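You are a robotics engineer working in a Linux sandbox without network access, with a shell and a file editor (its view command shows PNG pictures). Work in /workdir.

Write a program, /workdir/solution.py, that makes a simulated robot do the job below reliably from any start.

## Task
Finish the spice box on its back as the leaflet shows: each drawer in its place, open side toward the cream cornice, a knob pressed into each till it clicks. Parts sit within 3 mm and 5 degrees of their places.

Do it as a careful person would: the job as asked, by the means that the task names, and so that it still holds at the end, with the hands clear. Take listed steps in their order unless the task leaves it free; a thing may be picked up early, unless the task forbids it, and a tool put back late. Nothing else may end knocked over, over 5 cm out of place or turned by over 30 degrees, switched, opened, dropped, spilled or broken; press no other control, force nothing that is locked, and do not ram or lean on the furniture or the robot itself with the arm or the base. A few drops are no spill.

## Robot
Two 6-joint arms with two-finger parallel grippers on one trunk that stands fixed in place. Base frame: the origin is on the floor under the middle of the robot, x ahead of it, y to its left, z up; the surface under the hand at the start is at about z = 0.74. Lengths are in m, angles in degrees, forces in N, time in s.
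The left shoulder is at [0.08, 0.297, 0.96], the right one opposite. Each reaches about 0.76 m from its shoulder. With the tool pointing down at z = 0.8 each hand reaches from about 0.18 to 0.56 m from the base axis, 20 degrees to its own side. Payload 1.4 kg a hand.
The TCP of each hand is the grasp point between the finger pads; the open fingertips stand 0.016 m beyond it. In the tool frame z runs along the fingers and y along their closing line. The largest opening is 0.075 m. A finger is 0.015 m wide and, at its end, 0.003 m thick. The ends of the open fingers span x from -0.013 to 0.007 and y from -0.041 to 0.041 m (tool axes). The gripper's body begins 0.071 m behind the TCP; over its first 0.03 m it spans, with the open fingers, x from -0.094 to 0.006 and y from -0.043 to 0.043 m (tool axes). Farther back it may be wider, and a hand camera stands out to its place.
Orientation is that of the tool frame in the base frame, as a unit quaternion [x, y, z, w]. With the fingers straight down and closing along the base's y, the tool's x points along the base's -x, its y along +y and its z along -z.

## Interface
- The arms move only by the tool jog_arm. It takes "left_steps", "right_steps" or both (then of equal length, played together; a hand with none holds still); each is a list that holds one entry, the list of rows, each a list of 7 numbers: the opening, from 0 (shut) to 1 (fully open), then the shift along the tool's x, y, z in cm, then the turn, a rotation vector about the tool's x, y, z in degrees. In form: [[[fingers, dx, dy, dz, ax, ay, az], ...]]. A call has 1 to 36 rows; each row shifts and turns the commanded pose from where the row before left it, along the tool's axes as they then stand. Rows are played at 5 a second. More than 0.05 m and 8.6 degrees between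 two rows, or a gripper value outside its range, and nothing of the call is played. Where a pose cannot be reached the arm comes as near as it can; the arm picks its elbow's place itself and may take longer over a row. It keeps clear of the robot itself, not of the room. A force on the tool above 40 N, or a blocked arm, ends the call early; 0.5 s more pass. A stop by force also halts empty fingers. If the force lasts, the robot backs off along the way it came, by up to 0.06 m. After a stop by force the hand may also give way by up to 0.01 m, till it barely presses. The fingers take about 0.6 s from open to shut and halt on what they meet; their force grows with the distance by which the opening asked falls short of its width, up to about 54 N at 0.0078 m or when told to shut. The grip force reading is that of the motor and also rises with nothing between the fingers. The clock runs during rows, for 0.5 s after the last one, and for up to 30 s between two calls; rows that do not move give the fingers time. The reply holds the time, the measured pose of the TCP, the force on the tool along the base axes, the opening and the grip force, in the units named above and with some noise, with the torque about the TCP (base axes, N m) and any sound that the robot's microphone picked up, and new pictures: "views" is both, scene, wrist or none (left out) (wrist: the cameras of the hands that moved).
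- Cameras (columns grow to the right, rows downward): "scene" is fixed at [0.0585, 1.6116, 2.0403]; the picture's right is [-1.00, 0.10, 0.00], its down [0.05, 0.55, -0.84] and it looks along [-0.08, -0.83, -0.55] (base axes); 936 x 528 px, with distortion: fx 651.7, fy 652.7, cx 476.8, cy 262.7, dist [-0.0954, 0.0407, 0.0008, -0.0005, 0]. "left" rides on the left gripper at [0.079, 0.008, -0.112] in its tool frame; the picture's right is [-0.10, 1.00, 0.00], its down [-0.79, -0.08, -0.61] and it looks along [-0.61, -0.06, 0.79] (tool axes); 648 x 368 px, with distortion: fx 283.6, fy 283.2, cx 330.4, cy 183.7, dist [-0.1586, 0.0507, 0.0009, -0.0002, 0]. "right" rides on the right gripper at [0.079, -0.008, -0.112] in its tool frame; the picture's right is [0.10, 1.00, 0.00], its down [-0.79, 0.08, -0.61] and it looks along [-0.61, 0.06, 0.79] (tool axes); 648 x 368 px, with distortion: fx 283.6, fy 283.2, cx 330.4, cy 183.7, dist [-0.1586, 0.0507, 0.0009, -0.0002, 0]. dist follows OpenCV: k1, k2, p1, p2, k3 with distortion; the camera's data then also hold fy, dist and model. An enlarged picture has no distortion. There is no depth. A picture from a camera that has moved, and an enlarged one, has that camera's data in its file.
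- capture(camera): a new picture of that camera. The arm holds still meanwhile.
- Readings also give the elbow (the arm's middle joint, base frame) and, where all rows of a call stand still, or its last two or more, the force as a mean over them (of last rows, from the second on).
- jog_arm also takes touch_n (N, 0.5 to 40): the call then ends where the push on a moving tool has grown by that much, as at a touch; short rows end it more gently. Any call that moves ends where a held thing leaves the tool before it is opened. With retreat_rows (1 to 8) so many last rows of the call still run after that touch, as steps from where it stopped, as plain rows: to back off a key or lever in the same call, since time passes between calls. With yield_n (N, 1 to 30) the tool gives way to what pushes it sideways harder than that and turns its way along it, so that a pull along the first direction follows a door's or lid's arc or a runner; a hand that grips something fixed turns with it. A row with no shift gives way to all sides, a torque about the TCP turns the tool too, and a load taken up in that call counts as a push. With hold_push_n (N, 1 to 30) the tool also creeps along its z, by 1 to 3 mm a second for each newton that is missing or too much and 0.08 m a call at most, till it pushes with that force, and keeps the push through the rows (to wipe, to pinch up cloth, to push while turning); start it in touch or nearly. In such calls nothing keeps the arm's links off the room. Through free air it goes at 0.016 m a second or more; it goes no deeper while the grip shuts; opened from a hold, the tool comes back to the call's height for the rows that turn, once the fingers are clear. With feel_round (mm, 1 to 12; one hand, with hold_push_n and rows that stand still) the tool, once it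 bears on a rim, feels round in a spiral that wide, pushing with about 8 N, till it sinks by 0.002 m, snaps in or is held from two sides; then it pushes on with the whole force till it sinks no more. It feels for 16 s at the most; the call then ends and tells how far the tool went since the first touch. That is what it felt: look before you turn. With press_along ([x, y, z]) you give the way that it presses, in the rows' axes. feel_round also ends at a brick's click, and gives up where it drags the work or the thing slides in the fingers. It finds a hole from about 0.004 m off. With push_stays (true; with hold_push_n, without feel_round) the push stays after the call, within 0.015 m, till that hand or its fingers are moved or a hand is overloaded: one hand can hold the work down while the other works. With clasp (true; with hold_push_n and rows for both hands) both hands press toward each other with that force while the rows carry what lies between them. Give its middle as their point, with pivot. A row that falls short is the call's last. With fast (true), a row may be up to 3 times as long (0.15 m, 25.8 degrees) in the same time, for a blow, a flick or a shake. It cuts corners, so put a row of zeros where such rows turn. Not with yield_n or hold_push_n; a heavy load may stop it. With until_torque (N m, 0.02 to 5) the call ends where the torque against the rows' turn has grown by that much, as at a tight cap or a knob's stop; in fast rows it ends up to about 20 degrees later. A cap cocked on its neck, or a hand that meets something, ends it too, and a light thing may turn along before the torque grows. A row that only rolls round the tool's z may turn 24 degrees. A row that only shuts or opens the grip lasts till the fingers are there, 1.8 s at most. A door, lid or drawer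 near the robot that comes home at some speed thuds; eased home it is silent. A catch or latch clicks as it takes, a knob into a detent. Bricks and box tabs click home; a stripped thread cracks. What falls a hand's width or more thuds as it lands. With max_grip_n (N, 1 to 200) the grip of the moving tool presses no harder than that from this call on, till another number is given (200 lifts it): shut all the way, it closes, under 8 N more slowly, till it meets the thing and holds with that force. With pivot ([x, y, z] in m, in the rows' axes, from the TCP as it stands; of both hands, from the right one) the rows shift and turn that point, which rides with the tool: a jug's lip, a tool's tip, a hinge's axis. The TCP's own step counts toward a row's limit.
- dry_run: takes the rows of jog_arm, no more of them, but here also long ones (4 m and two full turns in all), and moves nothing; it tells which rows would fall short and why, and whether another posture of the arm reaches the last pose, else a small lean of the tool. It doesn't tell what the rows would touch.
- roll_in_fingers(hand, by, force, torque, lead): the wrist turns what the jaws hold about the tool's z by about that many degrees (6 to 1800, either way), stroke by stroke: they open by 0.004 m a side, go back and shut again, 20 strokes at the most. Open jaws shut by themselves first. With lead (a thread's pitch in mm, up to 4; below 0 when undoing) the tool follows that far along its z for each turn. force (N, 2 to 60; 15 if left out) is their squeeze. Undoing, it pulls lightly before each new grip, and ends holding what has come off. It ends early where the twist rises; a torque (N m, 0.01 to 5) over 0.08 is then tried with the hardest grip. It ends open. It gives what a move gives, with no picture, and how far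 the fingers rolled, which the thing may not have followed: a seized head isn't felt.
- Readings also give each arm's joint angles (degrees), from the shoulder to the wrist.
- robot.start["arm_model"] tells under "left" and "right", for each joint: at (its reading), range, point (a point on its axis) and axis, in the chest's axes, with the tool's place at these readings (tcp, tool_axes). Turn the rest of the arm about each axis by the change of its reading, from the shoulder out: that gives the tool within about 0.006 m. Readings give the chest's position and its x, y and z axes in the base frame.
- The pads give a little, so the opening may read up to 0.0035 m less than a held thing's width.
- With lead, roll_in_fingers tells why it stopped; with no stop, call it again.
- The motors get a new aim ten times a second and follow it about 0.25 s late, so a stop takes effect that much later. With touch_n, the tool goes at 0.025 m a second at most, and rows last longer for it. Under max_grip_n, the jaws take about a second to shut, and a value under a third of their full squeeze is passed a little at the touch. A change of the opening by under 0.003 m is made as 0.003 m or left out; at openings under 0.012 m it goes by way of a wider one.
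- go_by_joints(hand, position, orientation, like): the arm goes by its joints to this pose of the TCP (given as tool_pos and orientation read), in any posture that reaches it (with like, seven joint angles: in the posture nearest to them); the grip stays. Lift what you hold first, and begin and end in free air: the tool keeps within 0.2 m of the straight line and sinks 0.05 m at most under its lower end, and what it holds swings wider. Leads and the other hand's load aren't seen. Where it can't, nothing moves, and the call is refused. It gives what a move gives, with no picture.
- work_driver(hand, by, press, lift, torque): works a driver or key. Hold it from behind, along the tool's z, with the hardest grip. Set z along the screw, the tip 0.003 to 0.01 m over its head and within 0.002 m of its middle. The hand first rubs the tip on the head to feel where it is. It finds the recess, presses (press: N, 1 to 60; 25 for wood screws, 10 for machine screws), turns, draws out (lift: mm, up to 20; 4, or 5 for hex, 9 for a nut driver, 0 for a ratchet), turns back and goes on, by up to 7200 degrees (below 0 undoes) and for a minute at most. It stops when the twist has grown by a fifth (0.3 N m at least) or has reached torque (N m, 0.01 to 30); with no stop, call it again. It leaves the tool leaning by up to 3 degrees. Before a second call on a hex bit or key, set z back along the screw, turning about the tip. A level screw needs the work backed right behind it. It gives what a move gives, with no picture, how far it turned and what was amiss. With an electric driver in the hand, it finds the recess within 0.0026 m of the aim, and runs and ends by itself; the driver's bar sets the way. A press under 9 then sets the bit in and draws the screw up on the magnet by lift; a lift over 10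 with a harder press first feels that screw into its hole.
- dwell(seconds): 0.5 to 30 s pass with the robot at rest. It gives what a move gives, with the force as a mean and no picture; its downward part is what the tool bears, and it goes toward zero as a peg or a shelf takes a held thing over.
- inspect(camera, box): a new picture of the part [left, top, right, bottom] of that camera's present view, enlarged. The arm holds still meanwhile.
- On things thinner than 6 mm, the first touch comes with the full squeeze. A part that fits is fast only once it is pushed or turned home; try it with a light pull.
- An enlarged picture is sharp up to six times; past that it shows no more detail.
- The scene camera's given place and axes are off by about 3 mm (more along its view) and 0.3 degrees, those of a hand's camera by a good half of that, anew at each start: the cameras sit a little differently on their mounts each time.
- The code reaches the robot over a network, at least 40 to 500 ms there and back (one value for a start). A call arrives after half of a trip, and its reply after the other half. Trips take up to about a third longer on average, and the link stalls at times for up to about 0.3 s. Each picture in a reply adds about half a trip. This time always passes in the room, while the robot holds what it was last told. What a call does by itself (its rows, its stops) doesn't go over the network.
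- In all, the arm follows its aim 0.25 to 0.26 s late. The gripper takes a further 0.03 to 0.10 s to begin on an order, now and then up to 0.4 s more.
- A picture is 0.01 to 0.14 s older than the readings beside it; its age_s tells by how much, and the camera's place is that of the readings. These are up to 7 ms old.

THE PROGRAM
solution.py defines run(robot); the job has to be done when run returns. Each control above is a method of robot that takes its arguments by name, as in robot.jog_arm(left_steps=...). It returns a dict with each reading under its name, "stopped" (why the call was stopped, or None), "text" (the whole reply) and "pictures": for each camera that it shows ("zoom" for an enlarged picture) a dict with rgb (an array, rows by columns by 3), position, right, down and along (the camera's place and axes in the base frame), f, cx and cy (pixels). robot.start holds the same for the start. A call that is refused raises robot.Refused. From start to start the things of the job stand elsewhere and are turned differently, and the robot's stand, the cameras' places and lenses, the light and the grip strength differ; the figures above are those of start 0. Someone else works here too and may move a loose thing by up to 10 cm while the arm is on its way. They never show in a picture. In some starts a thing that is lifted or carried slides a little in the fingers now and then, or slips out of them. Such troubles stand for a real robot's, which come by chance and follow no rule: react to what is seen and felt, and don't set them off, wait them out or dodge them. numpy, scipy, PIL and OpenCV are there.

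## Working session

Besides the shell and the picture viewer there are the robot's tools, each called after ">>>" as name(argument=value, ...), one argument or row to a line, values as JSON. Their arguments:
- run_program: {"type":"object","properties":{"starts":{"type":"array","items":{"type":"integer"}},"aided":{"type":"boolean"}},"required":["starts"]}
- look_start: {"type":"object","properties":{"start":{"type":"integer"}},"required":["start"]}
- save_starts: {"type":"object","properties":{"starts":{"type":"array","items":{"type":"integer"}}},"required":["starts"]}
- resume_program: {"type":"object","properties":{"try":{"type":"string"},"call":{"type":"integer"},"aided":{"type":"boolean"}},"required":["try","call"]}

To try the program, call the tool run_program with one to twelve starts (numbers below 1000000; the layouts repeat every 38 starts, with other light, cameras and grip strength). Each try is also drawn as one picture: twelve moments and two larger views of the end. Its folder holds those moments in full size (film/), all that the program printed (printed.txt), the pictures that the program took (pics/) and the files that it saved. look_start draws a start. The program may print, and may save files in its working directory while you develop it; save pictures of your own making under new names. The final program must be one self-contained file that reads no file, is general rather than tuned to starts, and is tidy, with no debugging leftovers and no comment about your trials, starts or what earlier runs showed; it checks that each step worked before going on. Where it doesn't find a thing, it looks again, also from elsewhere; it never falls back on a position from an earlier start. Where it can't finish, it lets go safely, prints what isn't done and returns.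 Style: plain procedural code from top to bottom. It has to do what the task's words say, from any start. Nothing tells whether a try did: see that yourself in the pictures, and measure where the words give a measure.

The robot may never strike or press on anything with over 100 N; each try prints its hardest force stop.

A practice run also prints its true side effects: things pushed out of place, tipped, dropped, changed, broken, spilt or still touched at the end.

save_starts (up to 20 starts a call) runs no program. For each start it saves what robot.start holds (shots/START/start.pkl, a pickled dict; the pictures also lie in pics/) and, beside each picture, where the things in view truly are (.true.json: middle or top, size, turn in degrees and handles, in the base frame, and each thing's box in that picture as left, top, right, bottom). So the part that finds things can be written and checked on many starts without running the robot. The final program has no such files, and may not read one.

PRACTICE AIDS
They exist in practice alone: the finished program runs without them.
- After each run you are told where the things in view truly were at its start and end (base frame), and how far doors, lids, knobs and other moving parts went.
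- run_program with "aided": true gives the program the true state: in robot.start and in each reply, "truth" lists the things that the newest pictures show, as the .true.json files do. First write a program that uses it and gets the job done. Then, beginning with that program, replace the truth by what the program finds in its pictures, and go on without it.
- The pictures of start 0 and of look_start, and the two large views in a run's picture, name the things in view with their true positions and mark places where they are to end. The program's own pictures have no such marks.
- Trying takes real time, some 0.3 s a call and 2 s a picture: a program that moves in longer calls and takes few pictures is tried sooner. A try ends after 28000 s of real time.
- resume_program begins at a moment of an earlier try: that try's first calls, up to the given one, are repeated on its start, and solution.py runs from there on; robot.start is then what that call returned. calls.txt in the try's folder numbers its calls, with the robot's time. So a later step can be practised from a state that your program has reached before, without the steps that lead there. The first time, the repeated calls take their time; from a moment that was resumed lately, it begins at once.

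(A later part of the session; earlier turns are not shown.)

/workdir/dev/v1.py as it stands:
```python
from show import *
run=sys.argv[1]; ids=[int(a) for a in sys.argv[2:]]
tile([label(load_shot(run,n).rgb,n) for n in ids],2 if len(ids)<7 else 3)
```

View /workdir/v/a.png

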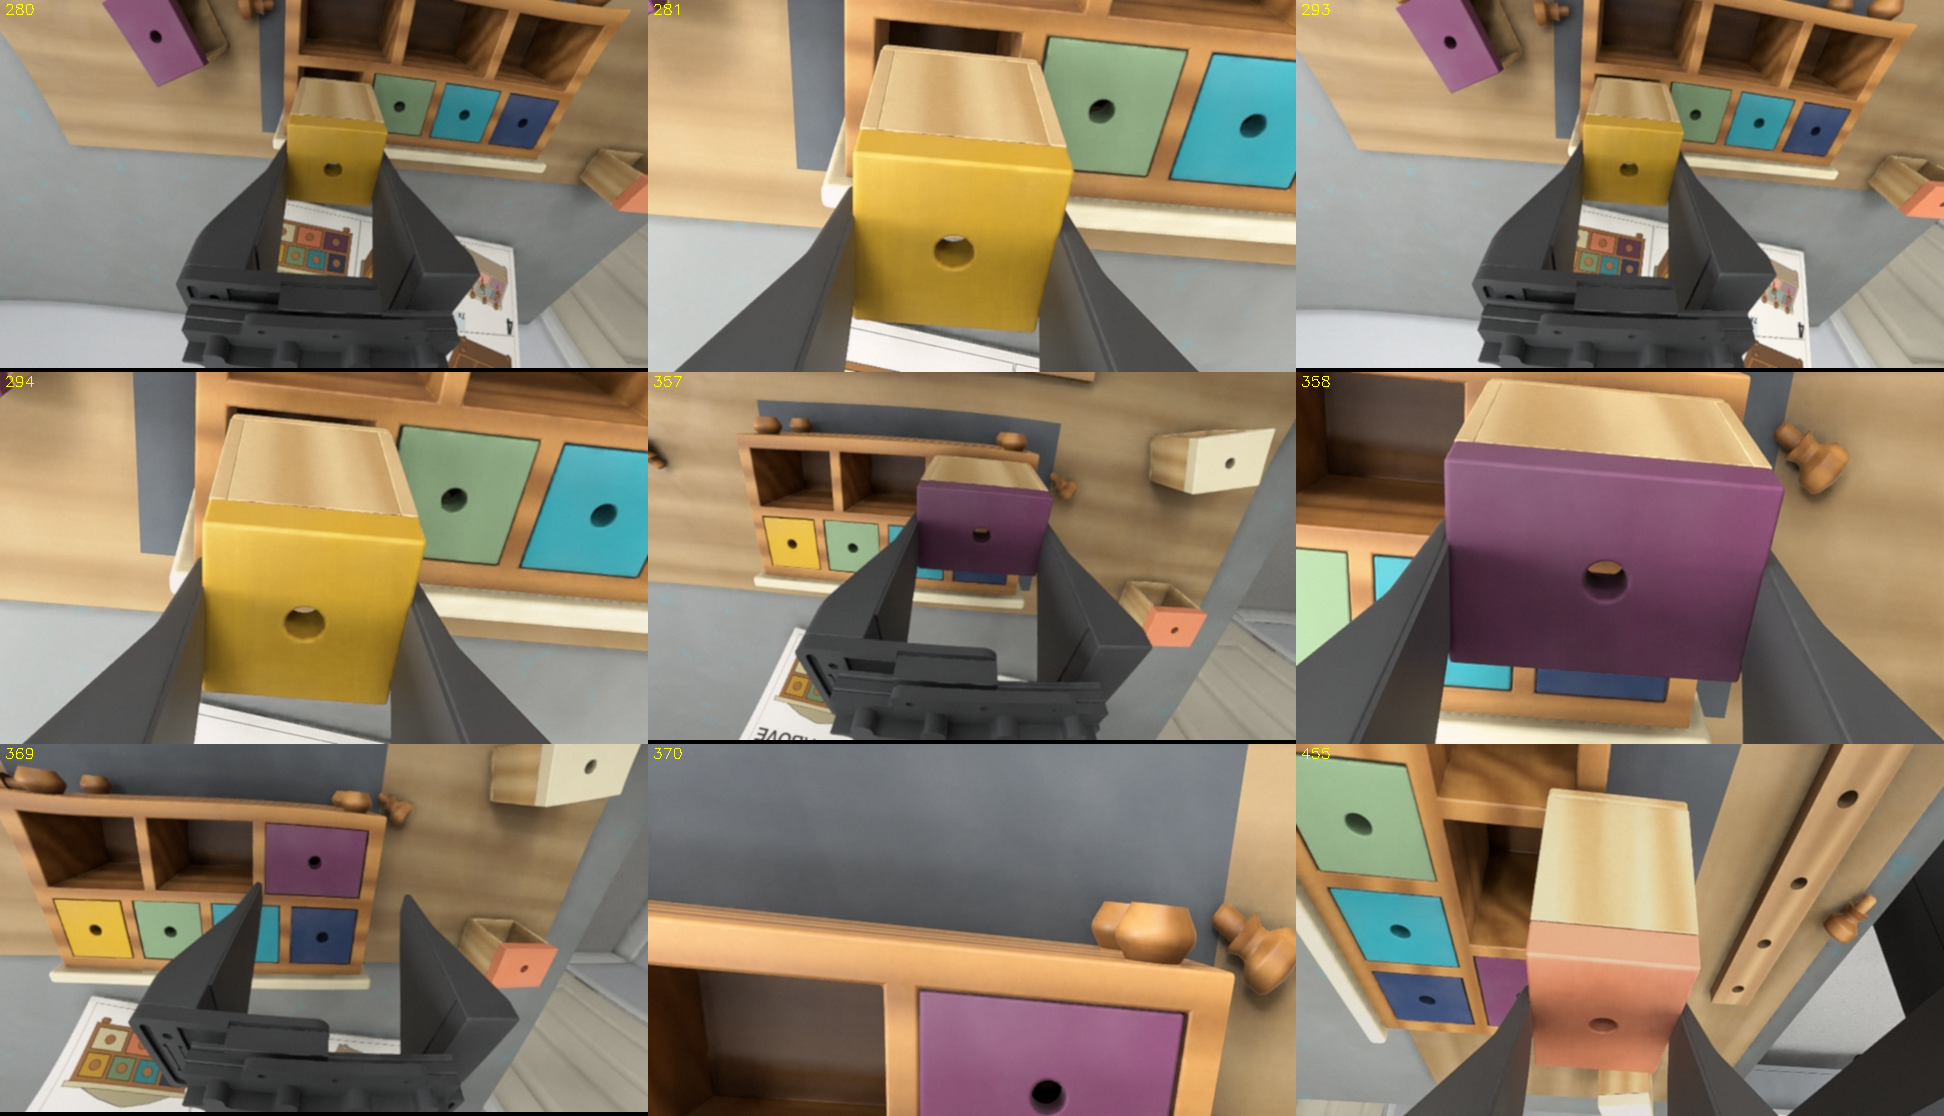

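```bash
cd /workdir/runs; sed -n '357,366p' 023_start5/calls.txt | cut -c1-420; for s in 2 3 5 10 13 19; do echo == $s; grep -E "entered|lowered" 023_start$s/log.txt | cut -c1-130 | head -24; done
```

```text
357 761.5 s capture
358 761.9 s inspect
359 764.0 s jog_arm
360 765.0 s jog_arm
361 767.4 s jog_arm
362 769.5 s jog_arm
363 773.7 s jog_arm
364 776.7 s jog_arm
365 781.2 s jog_arm
366 783.0 s jog_arm
== 2
[97]   entered [-1 -1  0] 20.789004336457207 [-2.02 -1.6  49.21] [2.6 1.3 1.9]
[98]   lowered [ 0.04  0.15  0.06 -0.63 -0.25  1.33] [ 0.6 -0.4  2.2]
[144]   entered [-1  1  0] 17.1338093785656 [ 0.22 -0.37 52.64] [ 2.1 -2.   3. ]
[145]   lowered [-0.55 -0.52  0.03  0.44 -1.32  7.64] [ 0.7 -0.4  1.9]
[172]   entered [-1 -1  0] 15.934191129720256 [ 2.04  0.26 53.45] [1.7 2.1 2.1]
[173]   lowered [ 0.42 -0.63 -0.05  1.93  1.16  2.25] [ 1.7 -0.5  2. ]
[212]   entered [-1  1  0] 19.243718628647585 [-2.96  1.94 50.76] [ 1.  -2.1  2.8]
[213]   lowered [ 0.41  0.09 -0.14 -0.8   0.61  3.16] [-1.5  1.3  3.6]
[258]   entered [-1 -1  0] 21.07207710066318 [-3.04 -2.4  48.93] [2.3 2.2 2. ]
[259]   lowered [-0.18  0.53  0.15 -1.57 -0.03  0.47] [ 0.8 -0.6  3.2]
[308]   entered [-1  1  0] 19.828450572671663 [-1.95  1.6  50.17] [ 1.9 -2.6  3.2]
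[309]   lowered [ 0.03  0.16  0.29 -0.45 -0.01  2.35] [-0.1  0.   1. ]
[354]   entered [-1  1  0] 19.079925983093542 [-1.46  1.29 50.92] [ 1.5 -1.   2.8]
[355]   lowered [-0.15  0.19  0.18 -0.04 -0.14  0.88] [1.  0.  1.5]
== 3
[152]   entered [-1  1  0] 19.508150768123024 [-1.86  1.23 50.48] [ 2.3 -1.2  2. ]
[153]   lowered [-0.09  0.04  0.01 -0.91 -0.88  2.93] [0.4 0.5 2.3]
== 5
[93]   entered [-1 -1  0] 15.454919885701752 [-2.51 -1.12 54.44] [0.9 1.4 2.2]
[94]   lowered [ 0.28  0.17 -0.17  0.3   0.87  3.41] [-0.6  0.2  1. ]
[180]   entered [ 1 -1  0] 15.78959641697307 [ 1.62 -2.15 54.14] [-2.8 -0.1  3.4]
[181]   lowered [ 0.29 -0.1  -0.13  0.05  0.63  2.93] [ 0.2 -0.5  2.4]
[210]   entered [-1  1  0] 15.612717923554667 [-2.37  2.03 54.39] [1.3 0.5 2.5]
[211]   lowered [-0.25 -0.    0.17  0.29 -0.22  4.21] [-0.7  0.5  1.6]
[290]   entered [-1  1  0] 1.7587745888446582 [-14.97  11.71  68.24] [ 4.1  0.4 14.1]
[301]   entered [-1 -1  0] 16.505474542810635 [-1.97 -0.81 53.49] [0.9 1.1 1.8]
[302]   lowered [ 0.16 -0.12  0.07  0.91  0.84  1.24] [-0.1  0.5  1.5]
[364]   entered [-1 -1  0] 11.096928912887515 [59.81 21.04 44.64] [ 5.2  2.4 11.1]
[365]   lowered [  4.55 -10.34  -1.09  35.36  13.37  23.74] [ 8.4  2.7 15.4]
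== 10
[102]   entered [-1  1  0] 18.725705053322695 [-2.56  3.96 51.27] [0.4 0.8 1.9]
[103]   lowered [ 0.41  0.07 -0.06  0.38  0.48  2.12] [0.2 0.1 2.1]
[132]   entered [-1  1  0] 11.55868091482362 [ 1.73 -0.17 57.9 ] [ 7.3 -7.2  1.7]
[133]   lowered [-0.56 -0.52  0.07  1.47 -0.87  5.35] [-3.   2.5  4.1]
[164]   entered [-1 -1  0] 14.731141983349314 [ 0.22 -1.35 55.21] [7.8 4.4 1.5]
[165]   lowered [ 0.14 -0.18  0.06  0.95  0.76  2.57] [ 0.5 -0.4  2.1]
[208]   entered [-1  1  0] 1.6067307043719086 [ 0.26  2.1  67.66] [-0.9 -0.3  8.8]
[219]   entered [-1 -1  0] 19.612639428509624 [-5.54 -2.53 50.36] [0.1 2.  2.8]
[220]   lowered [ 0.35  0.31 -0.06 -1.38  0.63  1.81] [ 0.5 -1.1  5.7]
[259]   entered [-1  1  0] 17.612592051167116 [-3.02  2.72 52.39] [ 1.4 -0.8  1.8]
[260]   lowered [ 0.02  0.01 -0.11  0.18 -0.39  2.42] [-0.7 -0.5  5.1]
[288]   entered [-1  1  0] 18.89597971426278 [-1.66  1.97 51.1 ] [ 2.  -2.1  2.1]
[289]   lowered [ 0.05  0.21 -0.08 -0.69 -0.31  1.13] [ 0.7 -0.5  3.6]
[320]   entered [-1  1  0] 16.195535865164903 [-2.76  0.97 53.8 ] [ 8.1 -5.3  0.2]
[321]   lowered [ 0.17  0.05 -0.19 -0.17  0.36  1.71] [ 0.3 -0.6  3.6]
== 13
[127]   entered [-1 -1  0] 17.140279778058336 [-1.56 -2.1  52.86] [6.2 7.8 0.5]
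[128]   lowered [ 0.11 -0.03  0.1  -1.16  0.58  2.62] [ 0.1 -0.3  2.7]
[157]   entered [-1  1  0] 12.357285206745207 [ 1.5  -1.04 57.01] [ 7.4 -6.   1.9]
[158]   lowered [-0.53 -0.52 -0.19  0.89 -2.56  8.92] [-0.1 -0.3  3.2]
[181]   entered [-1  1  0] 17.170547014216872 [ 1.6   2.75 52.37] [ 1.9 -0.2  2. ]
[182]   lowered [ 0.33 -0.71 -0.38  2.17  0.03  7.06] [-0.2  0.4  3.4]
[238]   entered [-1  1  0] 20.25056663063593 [-2.04  1.46 49.75] [-0.9  0.5  2. ]
[239]   lowered [ 0.1   0.15 -0.1  -1.42  0.16  1.65] [-0.4 -0.3  1.5]
[265]   entered [-1 -1  0] 19.8404108758818 [-1.97 -3.95 50.16] [2.1 1.3 1.8]
[266]   lowered [-0.06  0.09  0.01 -1.53 -0.53  3.9 ] [1.2 0.6 3.8]
[293]   entered [-1  1  0] 19.25868153117105 [-3.08  1.91 50.74] [ 1.5 -1.3  2.6]
[294]   lowered [-0.3   0.2   0.03 -1.47  0.16  2.85] [-0.3  0.2  5.2]
[355]   entered [-1 -1  0] 15.098508373944636 [-3.09 -2.39 54.9 ] [6.4 2.5 0.8]
[356]   lowered [ 0.02  0.23 -0.08 -0.52 -1.02  0.61] [0.2 0.  5.1]
== 19
[94]   entered [-1  1  0] 18.992808528778085 [-3.43  2.89 50.99] [1.4 0.1 1.5]
[95]   lowered [-0.23 -0.03  0.05  0.04  0.08  0.89] [-0.4  1.3  3.8]
[120]   entered [-1  1  0] 17.725653904879444 [-0.64  3.81 52.27] [ 1.9 -1.6  2.7]
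[121]   lowered [ 0.09 -0.14 -0.07  0.88  0.64  1.68] [0.2 0.  1.9]
[150]   entered [ 1 -1  0] 17.995818057360086 [ 1.76 -2.13 52.  ] [-0.7 -0.2  2.2]
[151]   lowered [ 0.32  0.1  -0.26 -0.81  0.47  0.34] [1.4 0.4 1.5]
[317]   entered [-1 -1  0] 20.62497946158529 [-2.34 -3.49 49.38] [1.7 2.4 2.5]
[318]   lowered [-0.39  0.12  0.05 -0.73 -0.36  0.39] [2.2 3.  5.4]
[342]   entered [-1  1  0] 21.319739696287318 [-2.65  2.48 48.68] [ 1.9 -2.1  1.8]
[343]   lowered [ 0.23  0.09 -0.06 -0.44  0.39 -0.66] [ 0.8 -0.6  1.8]
[368]   entered [-1  1  0] 18.10685588365006 [-2.78  2.44 51.89] [ 5.5 -8.5  0.8]
[369]   lowered [-0.05 -0.04  0.05 -0.68  0.14 -0.51] [ 0.  -0.6  1.8]
[394]   entered [-1  1  0] 17.006596457510696 [ 2.86  0.73 52.48] [ 1.5 -1.5  2.2]
[395]   lowered [-0.35 -0.99 -0.34  2.16 -0.44 11.42] [-3.1  2.8  4.9]
```

```bash
cd /workdir/runs; grep -vE "settle|DUMP|spot" 023_start19/log.txt | awk -F'[][]' '$2>150 && $2<330' | grep -vE "anchor.*share 0.[789]" | cut -c1-175 | head -50; grep -E "found yellow|sides yellow" 023_start19/log.txt
```

```text
[151]   lowered [ 0.32  0.1  -0.26 -0.81  0.47  0.34] [1.4 0.4 1.5]
[156]   in cell share 0.83 63 unlike 0.05 [0.12 0.06 1.35]
[156] RESULT green True 398.2
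[158]   see yellow zoom 2.6 hits 119 share 0.86 [ 0.49  0.19  0.29  2.68  1.5  -0.57] [-163.65  359.88   -6.14]
[158]   sides yellow [ 0.    0.   -1.71 -1.15]
[161]   see yellow zoom 2.1 hits 75 share 0.48 [-0.18 -0.16 -0.54 -4.35 -2.17 -1.23] [-162.15  355.26   -7.38]
[161]   sides yellow [ 0.8   0.57 -1.71 -1.15]
[163]   see yellow zoom 2.1 hits 77 share 0.50 [-0.    0.01 -0.19  0.53 -0.56  0.83] [-161.52  355.69   -6.55]
[163]   sides yellow [ 1.15 -1.71 -1.15  0.  ]
[163] MOVE yellow left cost 2.47 to None [-161.52  355.69   -6.55] [-122.22  276.92   -6.  ] tilt 13.0 14.0 True 416.5
[165]   see yellow zoom 3.5 hits 119 share 0.77 [-5.46 -2.66  0.65 -0.14  0.05 -1.11] [-161.39  355.63   -7.65]
[166]    ! left None left hand out of reach, approached as far as the arm can: row 10 (row 10: the arm would meet the robot's body; short by 0.006 m and 0.0 degrees)
[167]   take False 59.8 [  1.12   1.85   0.44   6.57   2.89 -54.28]
[169] MOVE yellow left cost 2.52 to None [-161.39  355.63   -7.65] [100.   249.23  -6.  ] tilt 17.0 12.0 True 429.4
[171]   see yellow zoom 2.1 hits 91 share 0.91 [ 7.46  2.87 -0.51  0.3  -1.78 -0.89] [-161.45  357.51   -8.35]
[171] MOVE yellow left cost 2.56 to None [-161.45  357.51   -8.35] [-150.    249.23   -6.  ] tilt 29.0 28.0 True 432.4
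[173]   see yellow zoom 2.6 hits 105 share 0.90 [-2.54 -3.69  0.58  0.38  1.17  0.44] [-162.01  356.43   -7.88]
[174]    ! left None left hand out of reach, approached as far as the arm can: row 2 (row 2: the arm would meet the robot's body; short by 0.004 m and 2.0 degrees)
[175]   take False 59.8 [  2.38   2.69   2.33  21.32   5.78 -44.97]
[177] MOVE yellow left cost 2.51 to None [-162.01  356.43   -7.88] [100.   276.92  -6.  ] tilt 13.0 12.0 True 441.3
[179]   see yellow zoom 2.3 hits 78 share 0.66 [ 1.12  3.77 -0.52  0.55 -1.43 -0.69] [-162.38  357.94   -8.51]
[180]    ! left None left hand out of reach, approached as far as the arm can: row 11 (row 11: the arm would meet the robot's body; short by 0.008 m and 0.0 degrees)
[181]   take False 59.8 [ -1.25  -0.27   0.07 -10.52  -1.13 -56.96]
[183] MOVE yellow left cost 2.78 to None [-162.38  357.94   -8.51] [ 44.44 304.62  -6.  ] tilt 52.0 52.0 True 451.7
[185]   see yellow zoom 3.1 hits 89 share 0.75 [ 6.05  2.4   0.54 -0.83  1.21 -3.85] [-161.74  356.58  -12.35]
[186]    ! left None left hand out of reach, approached as far as the arm can: row 3 (row 3: the arm would meet the robot's body; short by 0.008 m and 1.0 degrees)
[187]   take False 59.8 [ -1.61  -5.45  -1.36  69.46  -4.02 -44.32]
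[191]   see yellow zoom 1.5 hits 116 share 0.75 [-6.73 -2.71 -0.38  0.51  1.78  4.85] [-162.64  355.48   -7.35]
[191] NUDGE yellow left [-162.72  391.01  -56.41] [-162.72  341.01  -56.41] [-0.32 -0.56 -0.76]
[203]   see yellow zoom 1.2 hits 52 share 0.80 [ 0.59  0.51  5.37  2.92  3.51 -0.02] [-166.06  312.46   -7.38]
[205]   see yellow zoom 1.5 hits 78 share 0.50 [-0.2  -3.42 -0.91 -0.11 -2.24  1.06] [-165.82  314.7    -6.34]
[205] NUDGE yellow left [-183.25  352.25  -55.79] [-164.11  306.05  -55.79] [-0.47 -0.25 -0.85]
[215]   see yellow zoom 1.3 hits 54 share 0.35 [ 4.75 -3.52  9.47 -5.38 -0.52 -0.38] [-145.13  277.85   -7.01]
[215]   LOST yellow
[221]   found yellow 0.60 [-164.27  276.5   -41.09] tint [0.05 0.74]
[223]   see yellow zoom 2.2 hits 122 share 0.79 [ 0.02 -0.38 -0.01 -0.93 -0.38 -0.15] [-163.87  275.75   -6.24]
[223]   sides yellow [ 0.   -0.55 -0.92 -0.8 ]
[225]   see yellow zoom 2.6 hits 67 share 0.43 [ 0.46  0.21 -0.24 -2.49 -2.46 -1.93] [-161.61  278.44   -8.17]
[225]   LOST yellow
[231]   found yellow 0.63 [-164.18  276.86  -40.43] tint [0.05 0.73]
[233]   see yellow zoom 2.7 hits 121 share 0.82 [ 0.71  0.1  -0.5  -1.26 -2.31 -1.04] [-165.25  274.69   -6.45]
[233]   sides yellow [ 0.   -0.44 -0.8  -0.73]
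[235]   see yellow zoom 2.2 hits 60 share 0.39 [ 1.03  0.08  0.21 -3.1  -2.79 -0.73] [-162.41  277.75   -7.17]
[235]   LOST yellow
[241]   found yellow 0.56 [-162.83  276.53  -41.97] tint [0.05 0.7 ]
[243]   see yellow zoom 1.9 hits 116 share 0.75 [ 0.18  1.54 -0.4  -0.84 -0.11  0.92] [-164.5   276.21   -6.08]
[243]   sides yellow [ 0.    0.   -0.8  -0.91]
[245]   see yellow zoom 2.5 hits 70 share 0.45 [ 1.03  0.33 -0.43 -2.8  -2.25 -1.84] [-161.92  278.72   -7.92]
[245]   sides yellow [ 0.8  -0.8  -0.91 -0.52]
[245] MOVE yellow left cost 2.35 to None [-161.92  278.72   -7.92] [ 16.67 276.92  -6.  ] tilt 27.0 28.0 True 613.2
[67]   found yellow 0.69 [-162.46  357.07  -40.57] tint [0.05 0.72]
[158]   sides yellow [ 0.    0.   -1.71 -1.15]
[161]   sides yellow [ 0.8   0.57 -1.71 -1.15]
[163]   sides yellow [ 1.15 -1.71 -1.15  0.  ]
[221]   found yellow 0.60 [-164.27  276.5   -41.09] tint [0.05 0.74]
[223]   sides yellow [ 0.   -0.55 -0.92 -0.8 ]
[231]   found yellow 0.63 [-164.18  276.86  -40.43] tint [0.05 0.73]
[233]   sides yellow [ 0.   -0.44 -0.8  -0.73]
[241]   found yellow 0.56 [-162.83  276.53  -41.97] tint [0.05 0.7 ]
[243]   sides yellow [ 0.    0.   -0.8  -0.91]
[245]   sides yellow [ 0.8  -0.8  -0.91 -0.52]
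```

```bash
cd /workdir/runs; grep -vE "DUMP|spot" 023_start19/log.txt | awk -F'[][]' '$2>400 && $2<600' | grep -vE "anchor.*share 0.[789]|settle" | cut -c1-165 | head -90
```

```text
[403]   see knob zoom 3.1 hits 115 share 0.80 [ 0.99  0.01 -0.   -1.38  0.91  1.5 ] [ 108.65 -164.9   -65.69]
[410]   take True 19.2 [-0.12  0.03  0.17  0.84  0.31 -0.85]
[414]   held knob zoom 1.3 hits 76 share 0.89 of 1 [ 0.09  0.61 -0.   -0.87 -0.02  0.59]
[414]   hole 0.0 [0. 0. 0.]
[420]   held knob zoom 3.6 hits 16 share 0.89 of 1 [-0.08  2.44  0.13  0.22  0.48  0.29]
[423]   peg (0, 0) [-0.34 -0.72 -5.62] [1.8 0.8 3.4]
[428]   see knob zoom 2.6 hits 60 share 0.53 [  1.02   0.54 167.99  -0.31  -0.96   0.32] [ 27.6  -26.5   14.82]
[428]   LOST knob
[436] MOVE knob left cost 1.04 to blue [123.91 339.97 -65.55] [27.5 82.5 14.5] tilt 30.0 47.0 True 1051.3
[439]   see knob zoom 3.6 hits 126 share 0.92 [ 0.87  2.35  0.02  1.79  0.51 -1.75] [123.   341.94 -64.19]
[446]   take True 19.2 [-0.01  0.14  0.06 -0.87 -0.39 -0.51]
[449]   anchor left blur 4 hits 255 share 0.63 [ 0.07  0.06  0.1  -1.1   0.94 -0.57]
[450]   held knob zoom 3.6 hits 78 share 0.88 of 1 [-0.21 -1.37  0.   -1.05 -0.31  0.67]
[450]   hole 0.1875 [ 0.06 -0.11  0.07]
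[455]   held knob zoom 3.6 hits 78 share 0.88 of 1 [ 0.1   0.19 -0.    0.24  0.07 -0.35]
[455]   hole 0.125 [-0.04 -0.07  0.01]
[461]   peg (0, 0) [-0.69  1.13 -8.82] [-0.6 -0.5  3.5]
[466]   see knob zoom 2.7 hits 85 share 0.72 [-0.15  0.41  0.    1.09  0.07  2.18] [26.58 83.08 16.68]
[469]   anchor left blur 3 hits 268 share 0.57 [ 0.11 -0.05  0.33 -0.18  1.15 -0.11]
[474]    ! left None heard: snap
[474]   press 16 [-1.1  -0.8  -3.35] [-1.   1.1 18.6]
[478]   see knob zoom 3.3 hits 80 share 1.00 [ 0.13 -0.41  0.    1.45 -0.07  0.97] [26.37 83.41 15.47]
[478] RESULT knob True 1168.0
[478] MOVE knob left cost 1.31 to teal [ 94.53 156.02 -64.74] [27.5 27.5 14.5] tilt 13.0 70.0 True 1168.0
[480]   see knob zoom 3.3 hits 106 share 0.81 [ 2.76  1.54  0.04 -1.3  -0.11  0.1 ] [ 95.08 155.93 -65.93]
[488]   take False 34.3 [-0.04 -0.37  0.15 -1.15 -1.24 -2.04]
[490] MOVE knob left cost 2.04 to teal [ 95.08 155.93 -65.93] [27.5 27.5 14.5] tilt 13.0 68.0 True 1214.4
[492]   see knob zoom 3.3 hits 100 share 0.77 [-0.15  0.02 -0.    0.81  0.66 -1.15] [ 93.57 155.74 -65.59]
[497]   take True 19.2 [ 0.15  0.13 -0.14  0.69  0.23 -1.31]
[500]   anchor left blur 5 hits 142 share 0.66 [ 0.09 -0.07 -0.31 -1.03  0.1  -0.52]
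[501]   held knob zoom 1.7 hits 73 share 0.91 of 1 [-1.42 -7.43  0.01 -0.29 -0.15  1.21]
[501]   hole 0.1875 [0.06 0.05 0.03]
[507]   held knob zoom 3.6 hits 0 share 0.00 of 7 [0. 0. 0. 0. 0. 0.]
[513]   peg (0, 0) [-0.52 -0.49 -3.99] [1.8 0.8 3.6]
[516]   held knob zoom 3.4 hits 11 share 0.73 of 1 [ 0.7   0.17 -0.   -0.07 -0.38  0.1 ]
[519]   held knob zoom 3.6 hits 12 share 0.60 of 7 [ 1.41  7.68 -0.05  2.66 -2.59  7.08]
[521]   peg (1.8, 0) [ 0.46  1.94 -7.62] [ 1.  -1.6  4.2]
[526]   see knob zoom 2.7 hits 21 share 0.31 [-17.15 -74.56 -25.24   2.55   5.68   5.48] [24.95 21.82 19.98]
[526]   LOST knob
[542]   see knob zoom 2.2 hits 66 share 0.97 [-3.75  0.72 -0.01 -0.03  1.57  0.06] [26.41 29.68 16.46]
[544]   see knob zoom 2.7 hits 65 share 0.97 [ 0.13 -2.    0.01 -0.76 -1.7  -1.2 ] [25.63 27.98 15.26]
[544] RESULT knob False 1329.4
[544] MOVE knob left cost 3.17 to None [-117.13  -12.52  -65.11] [-94.44 221.54 -65.4 ] tilt 9.0 9.0 False 1329.4
[546]   see knob zoom 3.9 hits 105 share 0.83 [ 1.46  1.89 -0.    0.53 -0.89 -0.22] [-116.17  -12.44  -64.65]
[547]    ! left None left hand out of reach, approached as far as the arm can: row 4 (row 4: the arm would meet the robot's body; short by 0.006 m and 1.0 degrees)
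[548]   take False 44.1 [  1.43   0.91   0.53  -6.05   4.28 -35.62]
[550] MOVE knob left cost 3.83 to None [-116.17  -12.44  -64.65] [-94.44 304.62 -65.4 ] tilt 12.0 12.0 False 1341.0
[552]   see knob zoom 3.7 hits 69 share 0.50 [ 0.11 -0.53 -0.    0.22  1.3   0.3 ] [-117.49  -12.35  -64.35]
[552]   LOST knob
[555]   anchor right blur 2 hits 231 share 0.52 [-0.02 -0.12  0.04  0.5   0.22  0.34]
[557]   anchor right blur 2 hits 295 share 0.54 [ 0.18  0.13  0.02  0.57  0.51 -0.69]
[559]   anchor right blur 2 hits 262 share 0.51 [-0.08  0.03 -0.05  0.18 -0.12 -0.56]
[562]   anchor left blur 2 hits 306 share 0.59 [ 0.02 -0.1  -0.14  0.12 -0.7  -0.05]
[564]   anchor left blur 2 hits 287 share 0.56 [-0.05  0.04 -0.1  -0.65 -1.1  -0.01]
[566]   see knob zoom 3.8 hits 124 share 0.89 [ 4.9  -3.68  0.03 -0.57 -2.25 -2.03] [-115.35  -10.89  -65.35]
[566] MOVE knob left cost 3.56 to None [-115.35  -10.89  -65.35] [-94.44 304.62 -65.4 ] tilt 3.0 3.0 False 1408.1
[568]   see knob zoom 3.7 hits 117 share 0.91 [ 0.03  1.27 -0.   -0.06  0.68  1.92] [-116.47  -12.54  -64.94]
[569]    ! left None left hand out of reach, approached as far as the arm can: row 2 (row 2: the arm would meet the robot's body; short by 0.006 m and 1.0 degrees)
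[570]   take False 44.1 [  2.13   0.65  -0.34  -2.31  -2.57 -32.87]
[572] MOVE knob left cost 4.55 to None [-116.47  -12.54  -64.94] [-66.67 304.62 -65.4 ] tilt 12.0 12.0 False 1419.7
[574]   see knob zoom 3.7 hits 111 share 0.87 [ 0.35 -0.01  0.    0.64  0.67 -0.15] [-117.05  -12.07  -64.35]
[580]   take True 23.4 [ 0.12 -0.02  0.14 -1.09  0.1  -0.21]
[588]   see knob zoom 1.8 hits 89 share 0.62 [-28.72  -0.44  -9.02   1.51   6.64  -4.01] [-71.67 296.49 -66.88]
[588] MOVE knob left cost 1.01 to yellow [-71.67 296.49 -66.88] [ 27.5 -82.5  14.5] tilt 30.0 47.0 True 1461.5
[590]   see knob zoom 3.9 hits 120 share 0.85 [ 0.56  1.4   0.    0.79 -1.67 -1.93] [-73.9  297.91 -66.52]
[595]   take True 19.2 [-0.1   0.17  0.09 -0.25 -0.59 -1.23]
[598]   anchor left blur 7 hits 68 share 0.30 [ 0.25  0.05  0.16  1.29 -0.28 -0.19]
[599]   held knob zoom 3.6 hits 83 share 0.98 of 1 [ 0.15  0.49  0.    0.95 -0.39 -0.02]
[599]   hole 0.1875 [-0.02 -0.02  0.  ]
```

```bash
cd /workdir/dev; python3 v1.py ../runs/023_start19 158 161 163 243 245 165 413 414 420 428 450 526
```

```text
(no output)
```

View /workdir/v/a.png

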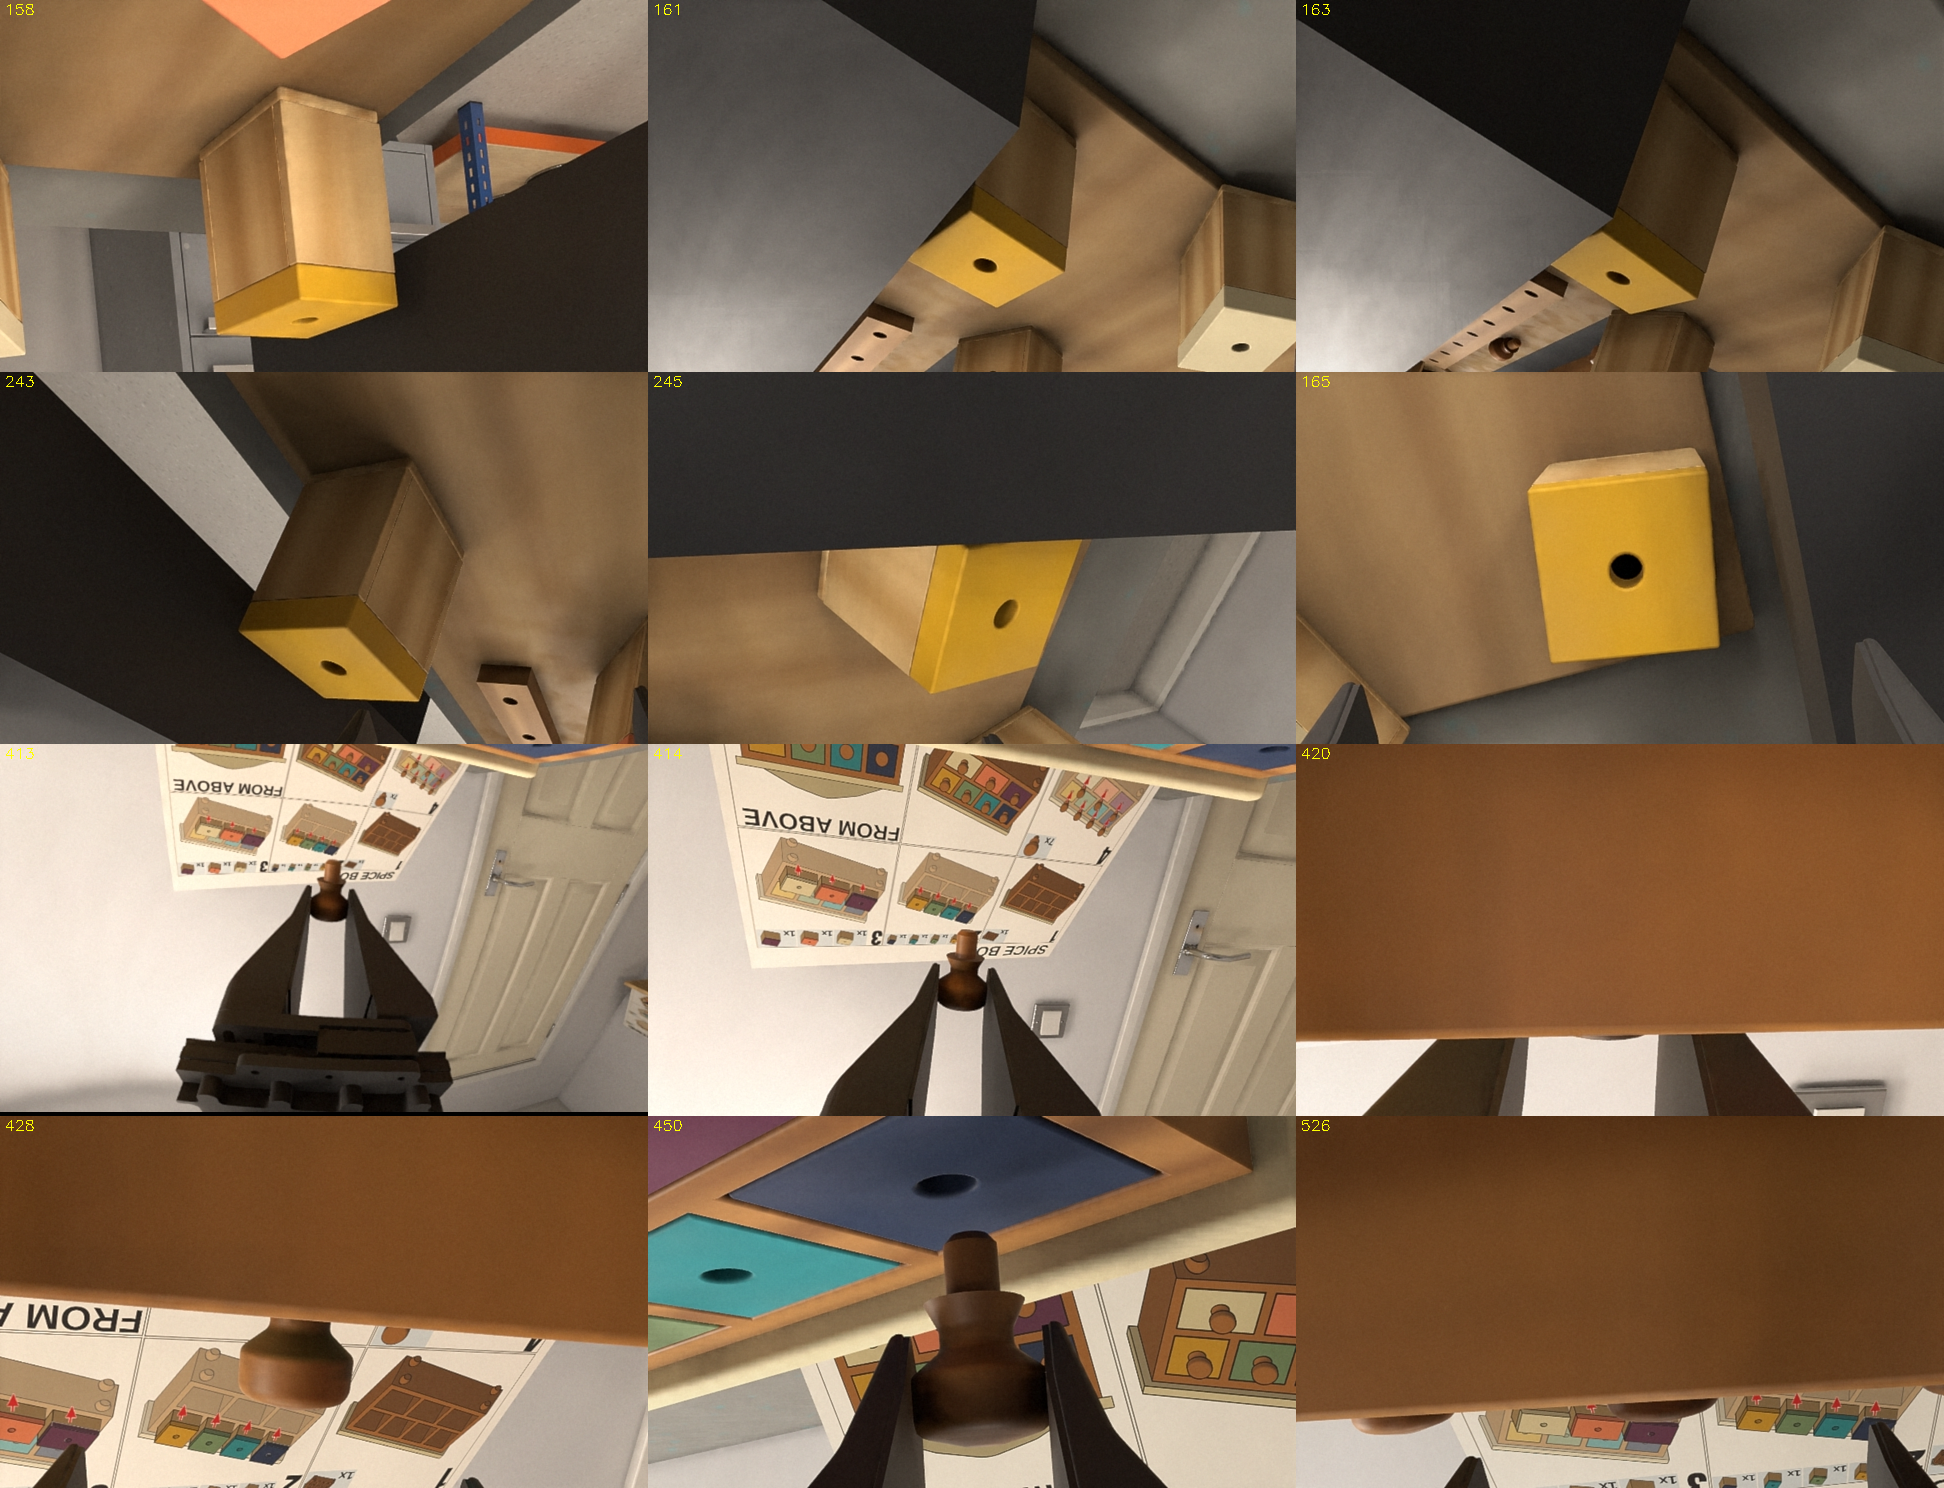

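```bash
cd /workdir/runs; for s in 2 10 13; do echo == $s; grep -E "MOVE knob|peg|LOST|NUDGE|hole|take False|RESULT knob|snap|  !" 023_start$s/log.txt | sed -E 's/MOVE knob (left|right) cost ([0-9.]+) to ([a-zA-Z]+) \[([^]]*)\].*tilt ([0-9.]+) ([0-9.]+) (True|False) .*/\nM \1 \2 \3 [\4] \5 \6 \7/; s/hole ([0-9.]{1,4})[0-9]* .*/h\1/; s/peg (\([^)]*\)) \[ *[-0-9.]+ +[-0-9.]+ +([-0-9.]+) *\].*/P\1\2/; s/! (left|right) None heard: /!/; s/RESULT knob/R/; s/take False.*/TAKEFAIL/; s/^\[[0-9]+\] +//' | tr -s ' ' | cut -c1-110 | awk '/^M/{printf "\n"} {printf "%s ", $0}'; echo; done
```

```text
== 2
 
M right 1.44 yellow [ 22.09 -163.33 -64.75] 26.0 49.0 True h0.37 h0.31 P(0, 0)-8.98 !snap R True 989.8  
M right 1.13 green [ -31.2 -203.84 -64.9 ] 12.0 64.0 True TAKEFAIL  
M right 1.73 green [ -32.23 -204.05 -65.38] 12.0 63.0 True h0.25 P(0, 0)-7.58 !snap R True 1097.9  
M left 1.41 blue [-51.33 162.25 -65.25] 32.0 46.0 True h0.18 h0.37 P(0, 0)-9.43 !snap R True 1201.9  
M right 1.03 teal [ -86.2 -188.6 -64.91] 30.0 43.0 True h0.25 h0.06 P(0, 0)-0.89 h0.0 h0.12 P(1.8, 0)-9.41 !snap R True 1292.5  
M right 3.12 None [-174.87 146.71 -64.34] 15.0 16.0 False  
M right 1.26 orange [-150.33 -247.18 -66.07] 30.0 46.0 True h0.31 h0.0 P(0, 0)-7.73 !snap R True 1442.2  
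M right 1.44 cream [ 23.07 -308.18 -65.17] 6.0 70.0 True h1.0 P(0, 0)-1.47 P(1.8, 0)-8.75 !snap R True 1575.8 NUDGE knob left [ 23.87 415.58 -70.92] [ 73.87 415.58 -70.92] [ 0.5 0.18 -0.85] LOST knob NUDGE knob left [ 76.48 410.71 -70. ] [ 26.48 410.71 -70. ] [ 0.1 0.01 -1. ]  
M left 1.81 purple [ 37.34 413.6 -73.86] 13.0 75.0 True h0.0 P(0, 0)0.79 P(1.8, 0)0.73 P(-1.8, 0)2.13 h0.0 h0.0 P(0, 0)-9.59 !snap R True 1929.1 
== 10
 
M right 2.20 None [ 0.81 -152.23 -64.95] 48.0 44.0 True TAKEFAIL  
M right 2.42 None [ 1.97 -151.66 -66.25] 33.0 32.0 True  
M right 1.00 green [ -95.93 -248.66 -65.33] 30.0 45.0 True h0.12 h0.43 P(0, 0)-8.98 !snap R True 946.4  
M right 1.96 yellow [-110.4 72.81 -65.04] 12.0 65.0 True h0.31 P(0, 0)-4.06 P(1.8, 0)-10.14 !snap R True 1075.0  
M left 1.10 blue [-159.62 238.34 -65.82] 18.0 58.0 True h0.37 P(0, 0)-9.36 !snap R True 1152.2  
M right 1.01 teal [-160.73 -283.45 -64.68] 30.0 45.0 True h0.0 h0.06 P(0, 0)-0.97 h0.0 h0.0 P(1.8, 0)-1.13 h0.06 h0.0 P(-1.8, 0)-1.23 h0.06 h0.25 P(0, 0)-2.17 h0.25 h0.18 P(3, 0.8)-3.19 h0.12 h0.25 P(-3, -0.8)-2.36 h0.06 h0.18 P(0, 1.5)-10.27 !snap R True 1399.9  
M left 1.27 cream [-162.12 307.27 -65.14] 30.0 46.0 True h0.37 h0.12 P(0, 0)-9.06 !snap R True 1495.8  
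M left 1.42 purple [-187.47 -84.65 -64.72] 12.0 62.0 True h0.5 P(0, 0)-6.78 !snap R True 1594.3  
M right 1.30 orange [ -75.8 -188.83 -66.14] 48.0 26.0 True  
M right 1.29 orange [ -73.7 -185.13 -66.19] 42.0 22.0 True  
M right 1.29 orange [ -73.22 -186.52 -65.29] 48.0 24.0 True h0.06 h0.06 P(0, 0)-11.01 !snap R True 1695.4 
== 13
LOST blue LOST blue LOST yellow  
M left 1.09 blue [126.34 195.22 -65.52] 42.0 33.0 True h0.12 h0.25 P(0, 0)-9.41 !snap R True 1005.8  
M right 2.05 None [-103.06 -89.64 -65.28] 36.0 37.0 True  
M right 1.00 green [-152.18 -305.89 -65.33] 30.0 44.0 True h0.31 h0.25 P(0, 0)-8.85 !snap R True 1153.3  
M left 1.12 teal [-147.17 -205.9 -65.11] 42.0 35.0 True  
M right 1.07 yellow [-144.27 -206.38 -65.92] 18.0 51.0 True h0.25 h0.37 P(0, 0)-7.58 !snap R True 1280.3  
M right 1.66 teal [-176.83 74.65 -65.25] 27.0 52.0 True TAKEFAIL  
M right 3.07 None [-176.22 73.64 -66.97] 8.0 8.0 False  
M right 1.08 teal [-153.03 -249.2 -67.81] 18.0 57.0 True h0.25 h0.12 P(0, 0)-6.67 !snap R True 1422.2  
M left 1.45 purple [-185.73 -115.4 -65.56] 48.0 27.0 True h0.06 h0.18 P(0, 0)-1.53 h0.12 h0.0 P(1.8, 0)-1.28 h0.06 h0.12 P(-1.8, 0)-1.31 h0.25 h0.0 P(0, 0)-2.17 h0.06 h0.0 P(3, 0.8)-2.52 h0.0 h0.06 P(-3, -0.8)-1.67 h0.12 h0.06 P(0, 1.5)-2.02 h0.06 h0.0 P(0, -1.5)-1.92  
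M left 1.29 purple [-12.14 168.37 -64.73] 48.0 25.0 True h0.06 h0.18 P(0, 0)-8.87 !snap R True 1846.0  
M right 1.39 cream [ -10.75 -282.44 -65.57] 12.0 64.0 True h0.43 P(0, 0)-6.3 !snap R True 1944.1  
M right 3.50 None [135.15 -64.19 -67.24] 47.0 47.0 False  
M left 1.27 orange [-149.96 309.14 -64.92] 30.0 44.0 True ! left stopped in row 13 (left hand): the held thing left the tool; the commanded pose is now the measured one LOST knob  
M left 1.31 orange [108.23 202.25 -65.22] 48.0 28.0 True h0.0 h0.18 P(0, 0)-10.18 !snap R True 2191.1 
```

```bash
cd /workdir/runs; for s in 2 3 5 10 13 19; do echo == $s; grep -E "spot" 023_start$s/log.txt | awk -F'[][]' '$2<80' | awk -F']' '{print $2"]"$3}' | tr -s ' ' | cut -c8-70 | paste -sd';' | cut -c1-900; done; grep -c "robot's body" 023_start*/log.txt; grep -h "  !" 023_start*/log.txt | sed -E 's/^\[[0-9]+\] +//; s/[0-9.]+/N/g' | sort | uniq -c | sort -rn | head
```

```text
== 2
 22. -162. -66.] 0.170 0.71 362 [ 22.09 -163.33 -64.75;-48. 164. -66.] 0.164 0.72 423 [-51.33 162.25 -65.25; -88. -184. -66.] 0.160 0.64 414 [ -86.2 -188.6 -64.91; -36. -202. -66.] 0.159 0.63 401 [ -31.2 -203.84 -64.9 ;-174. 150. -66.] 0.159 0.69 405 [-174.87 146.71 -64.34; 18. -310. -66.] 0.159 0.58 389 [ 23.09 -309.4 -64.95; 44. 418. -75.] 0.148 0.49 226 [ 43.55 416.66 -77.64;-144. 150. -66.] 0.063 0.25 149 [-150.65 155.3 -64.29
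== 3
-178. 240. -66.] 0.166 0.52 354 [-181.21 242.55 -65.13;-128. 204. -66.] 0.163 0.64 412 [-128.49 201.03 -66.24;-14. 208. -66.] 0.160 0.60 339 [-13.78 208.17 -65.24; 14. -248. -66.] 0.156 0.63 331 [ 14.03 -248.51 -65.47; -22. -168. -66.] 0.151 0.69 368 [ -19.75 -166.71 -65.25; 20. 418. -75.] 0.147 0.44 283 [ 16.29 417.87 -73.7 ; 44. -338. -66.] 0.143 0.57 385 [ 47.63 -340.63 -63.86;218. -50. -75.] 0.100 0.25 133 [215.78 -47.24 -65.58;-144. 50. -66.] 0.064 0.30 182 [-137.91 49.14 -66.38;-146. -152. -66.] 0.062 0.22 98 [-149.39 -157.74 -63.85; 42. 238. -66.] 0.062 0.33 150 [ 39.82 237.97 -53.86;-144. 150. -66.] 0.061 0.29 148 [-140.28 156.72 -63.45;-144. 0. -66.] 0.060 0.33 213 [-137.53 1.81 -65.04
== 5
 -28. -154. -66.] 0.156 0.61 272 [ -26.15 -158.99 -66. ;-26. 166. -66.] 0.148 0.68 465 [-26.07 166.85 -65.06;-182. 344. -66.] 0.141 0.58 358 [-185.47 345.77 -65.63;-182. -304. -66.] 0.139 0.51 340 [-184.67 -306.95 -66.2 ;-186. 80. -66.] 0.138 0.70 433 [-188.04 81.95 -65.7 ; -44. -328. -66.] 0.138 0.44 289 [ -40.8 -333.18 -63.14; -32. -272. -66.] 0.136 0.49 336 [ -35.92 -275.82 -66.3 ;-144. 50. -66.] 0.060 0.33 198 [-140.82 57.09 -64.68
== 10
-108. 72. -66.] 0.158 0.68 451 [-110.4 72.81 -65.04; -4. -154. -66.] 0.151 0.70 480 [ 0.81 -152.23 -64.95;-162. 236. -66.] 0.148 0.61 421 [-159.62 238.34 -65.82;-184. -82. -66.] 0.148 0.69 481 [-187.47 -84.65 -64.72;-162. 306. -66.] 0.148 0.61 390 [-162.12 307.27 -65.14; -72. -184. -66.] 0.144 0.54 349 [ -74.8 -186.57 -66.01;-162. -278. -66.] 0.143 0.70 460 [-160.73 -283.45 -64.68;-144. 0. -66.] 0.061 0.30 131 [-137.89 0.99 -41.63
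== 13
-174. 72. -66.] 0.156 0.59 387 [-176.83 74.65 -65.25;128. 192. -66.] 0.152 0.65 379 [126.34 195.22 -65.52;-184. -118. -66.] 0.151 0.60 405 [-185.73 -115.4 -65.56;-146. -206. -66.] 0.147 0.81 508 [-147.17 -205.9 -65.11;-106. -88. -66.] 0.142 0.65 442 [-103.06 -89.64 -65.28; -14. -282. -66.] 0.140 0.57 389 [ -10.49 -281.85 -66.15;130. -64. -66.] 0.137 0.49 232 [133.07 -63.69 -63.98;-144. 50. -66.] 0.061 0.28 119 [-149.19 50.03 -41.13
== 19
-118. -8. -66.] 0.165 0.62 398 [-117.13 -12.52 -65.11;-180. 0. -66.] 0.156 0.63 356 [-179.87 0.66 -65.36; 90. 158. -66.] 0.154 0.71 481 [ 94.53 156.02 -64.74;-108. -322. -66.] 0.147 0.53 343 [-111.48 -321.11 -65.06;-152. -276. -66.] 0.139 0.39 208 [-148.38 -280.71 -65.15;120. 344. -66.] 0.138 0.55 300 [122. 342.12 -65.41; 104. -162. -66.] 0.135 0.62 420 [ 107.1 -163.63 -64.71;-144. 150. -66.] 0.071 0.30 109 [-140.25 155.74 -65.08;-144. 100. -66.] 0.068 0.32 204 [-138.26 100.34 -67.36;-146. -152. -66.] 0.067 0.34 153 [-150.15 -154.92 -60.15
023_start10/log.txt:0
023_start13/log.txt:0
023_start19/log.txt:43
023_start2/log.txt:0
023_start3/log.txt:0
023_start5/log.txt:0
     37 ! right None right hand out of reach, approached as far as the arm can: row N (row N: the arm would meet the robot's body; short by N m and N degrees)
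     14 ! right None heard: snap
      9 ! left None heard: snap
      6 ! left None left hand out of reach, approached as far as the arm can: row N (row N: the arm would meet the robot's body; short by N m and N degrees)
      1 ! left stopped in row N (left hand): the held thing left the tool; the commanded pose is now the measured one heard: thud | stopped in row N (left hand): the held thing left the tool; the commanded pose is now the measured one
```

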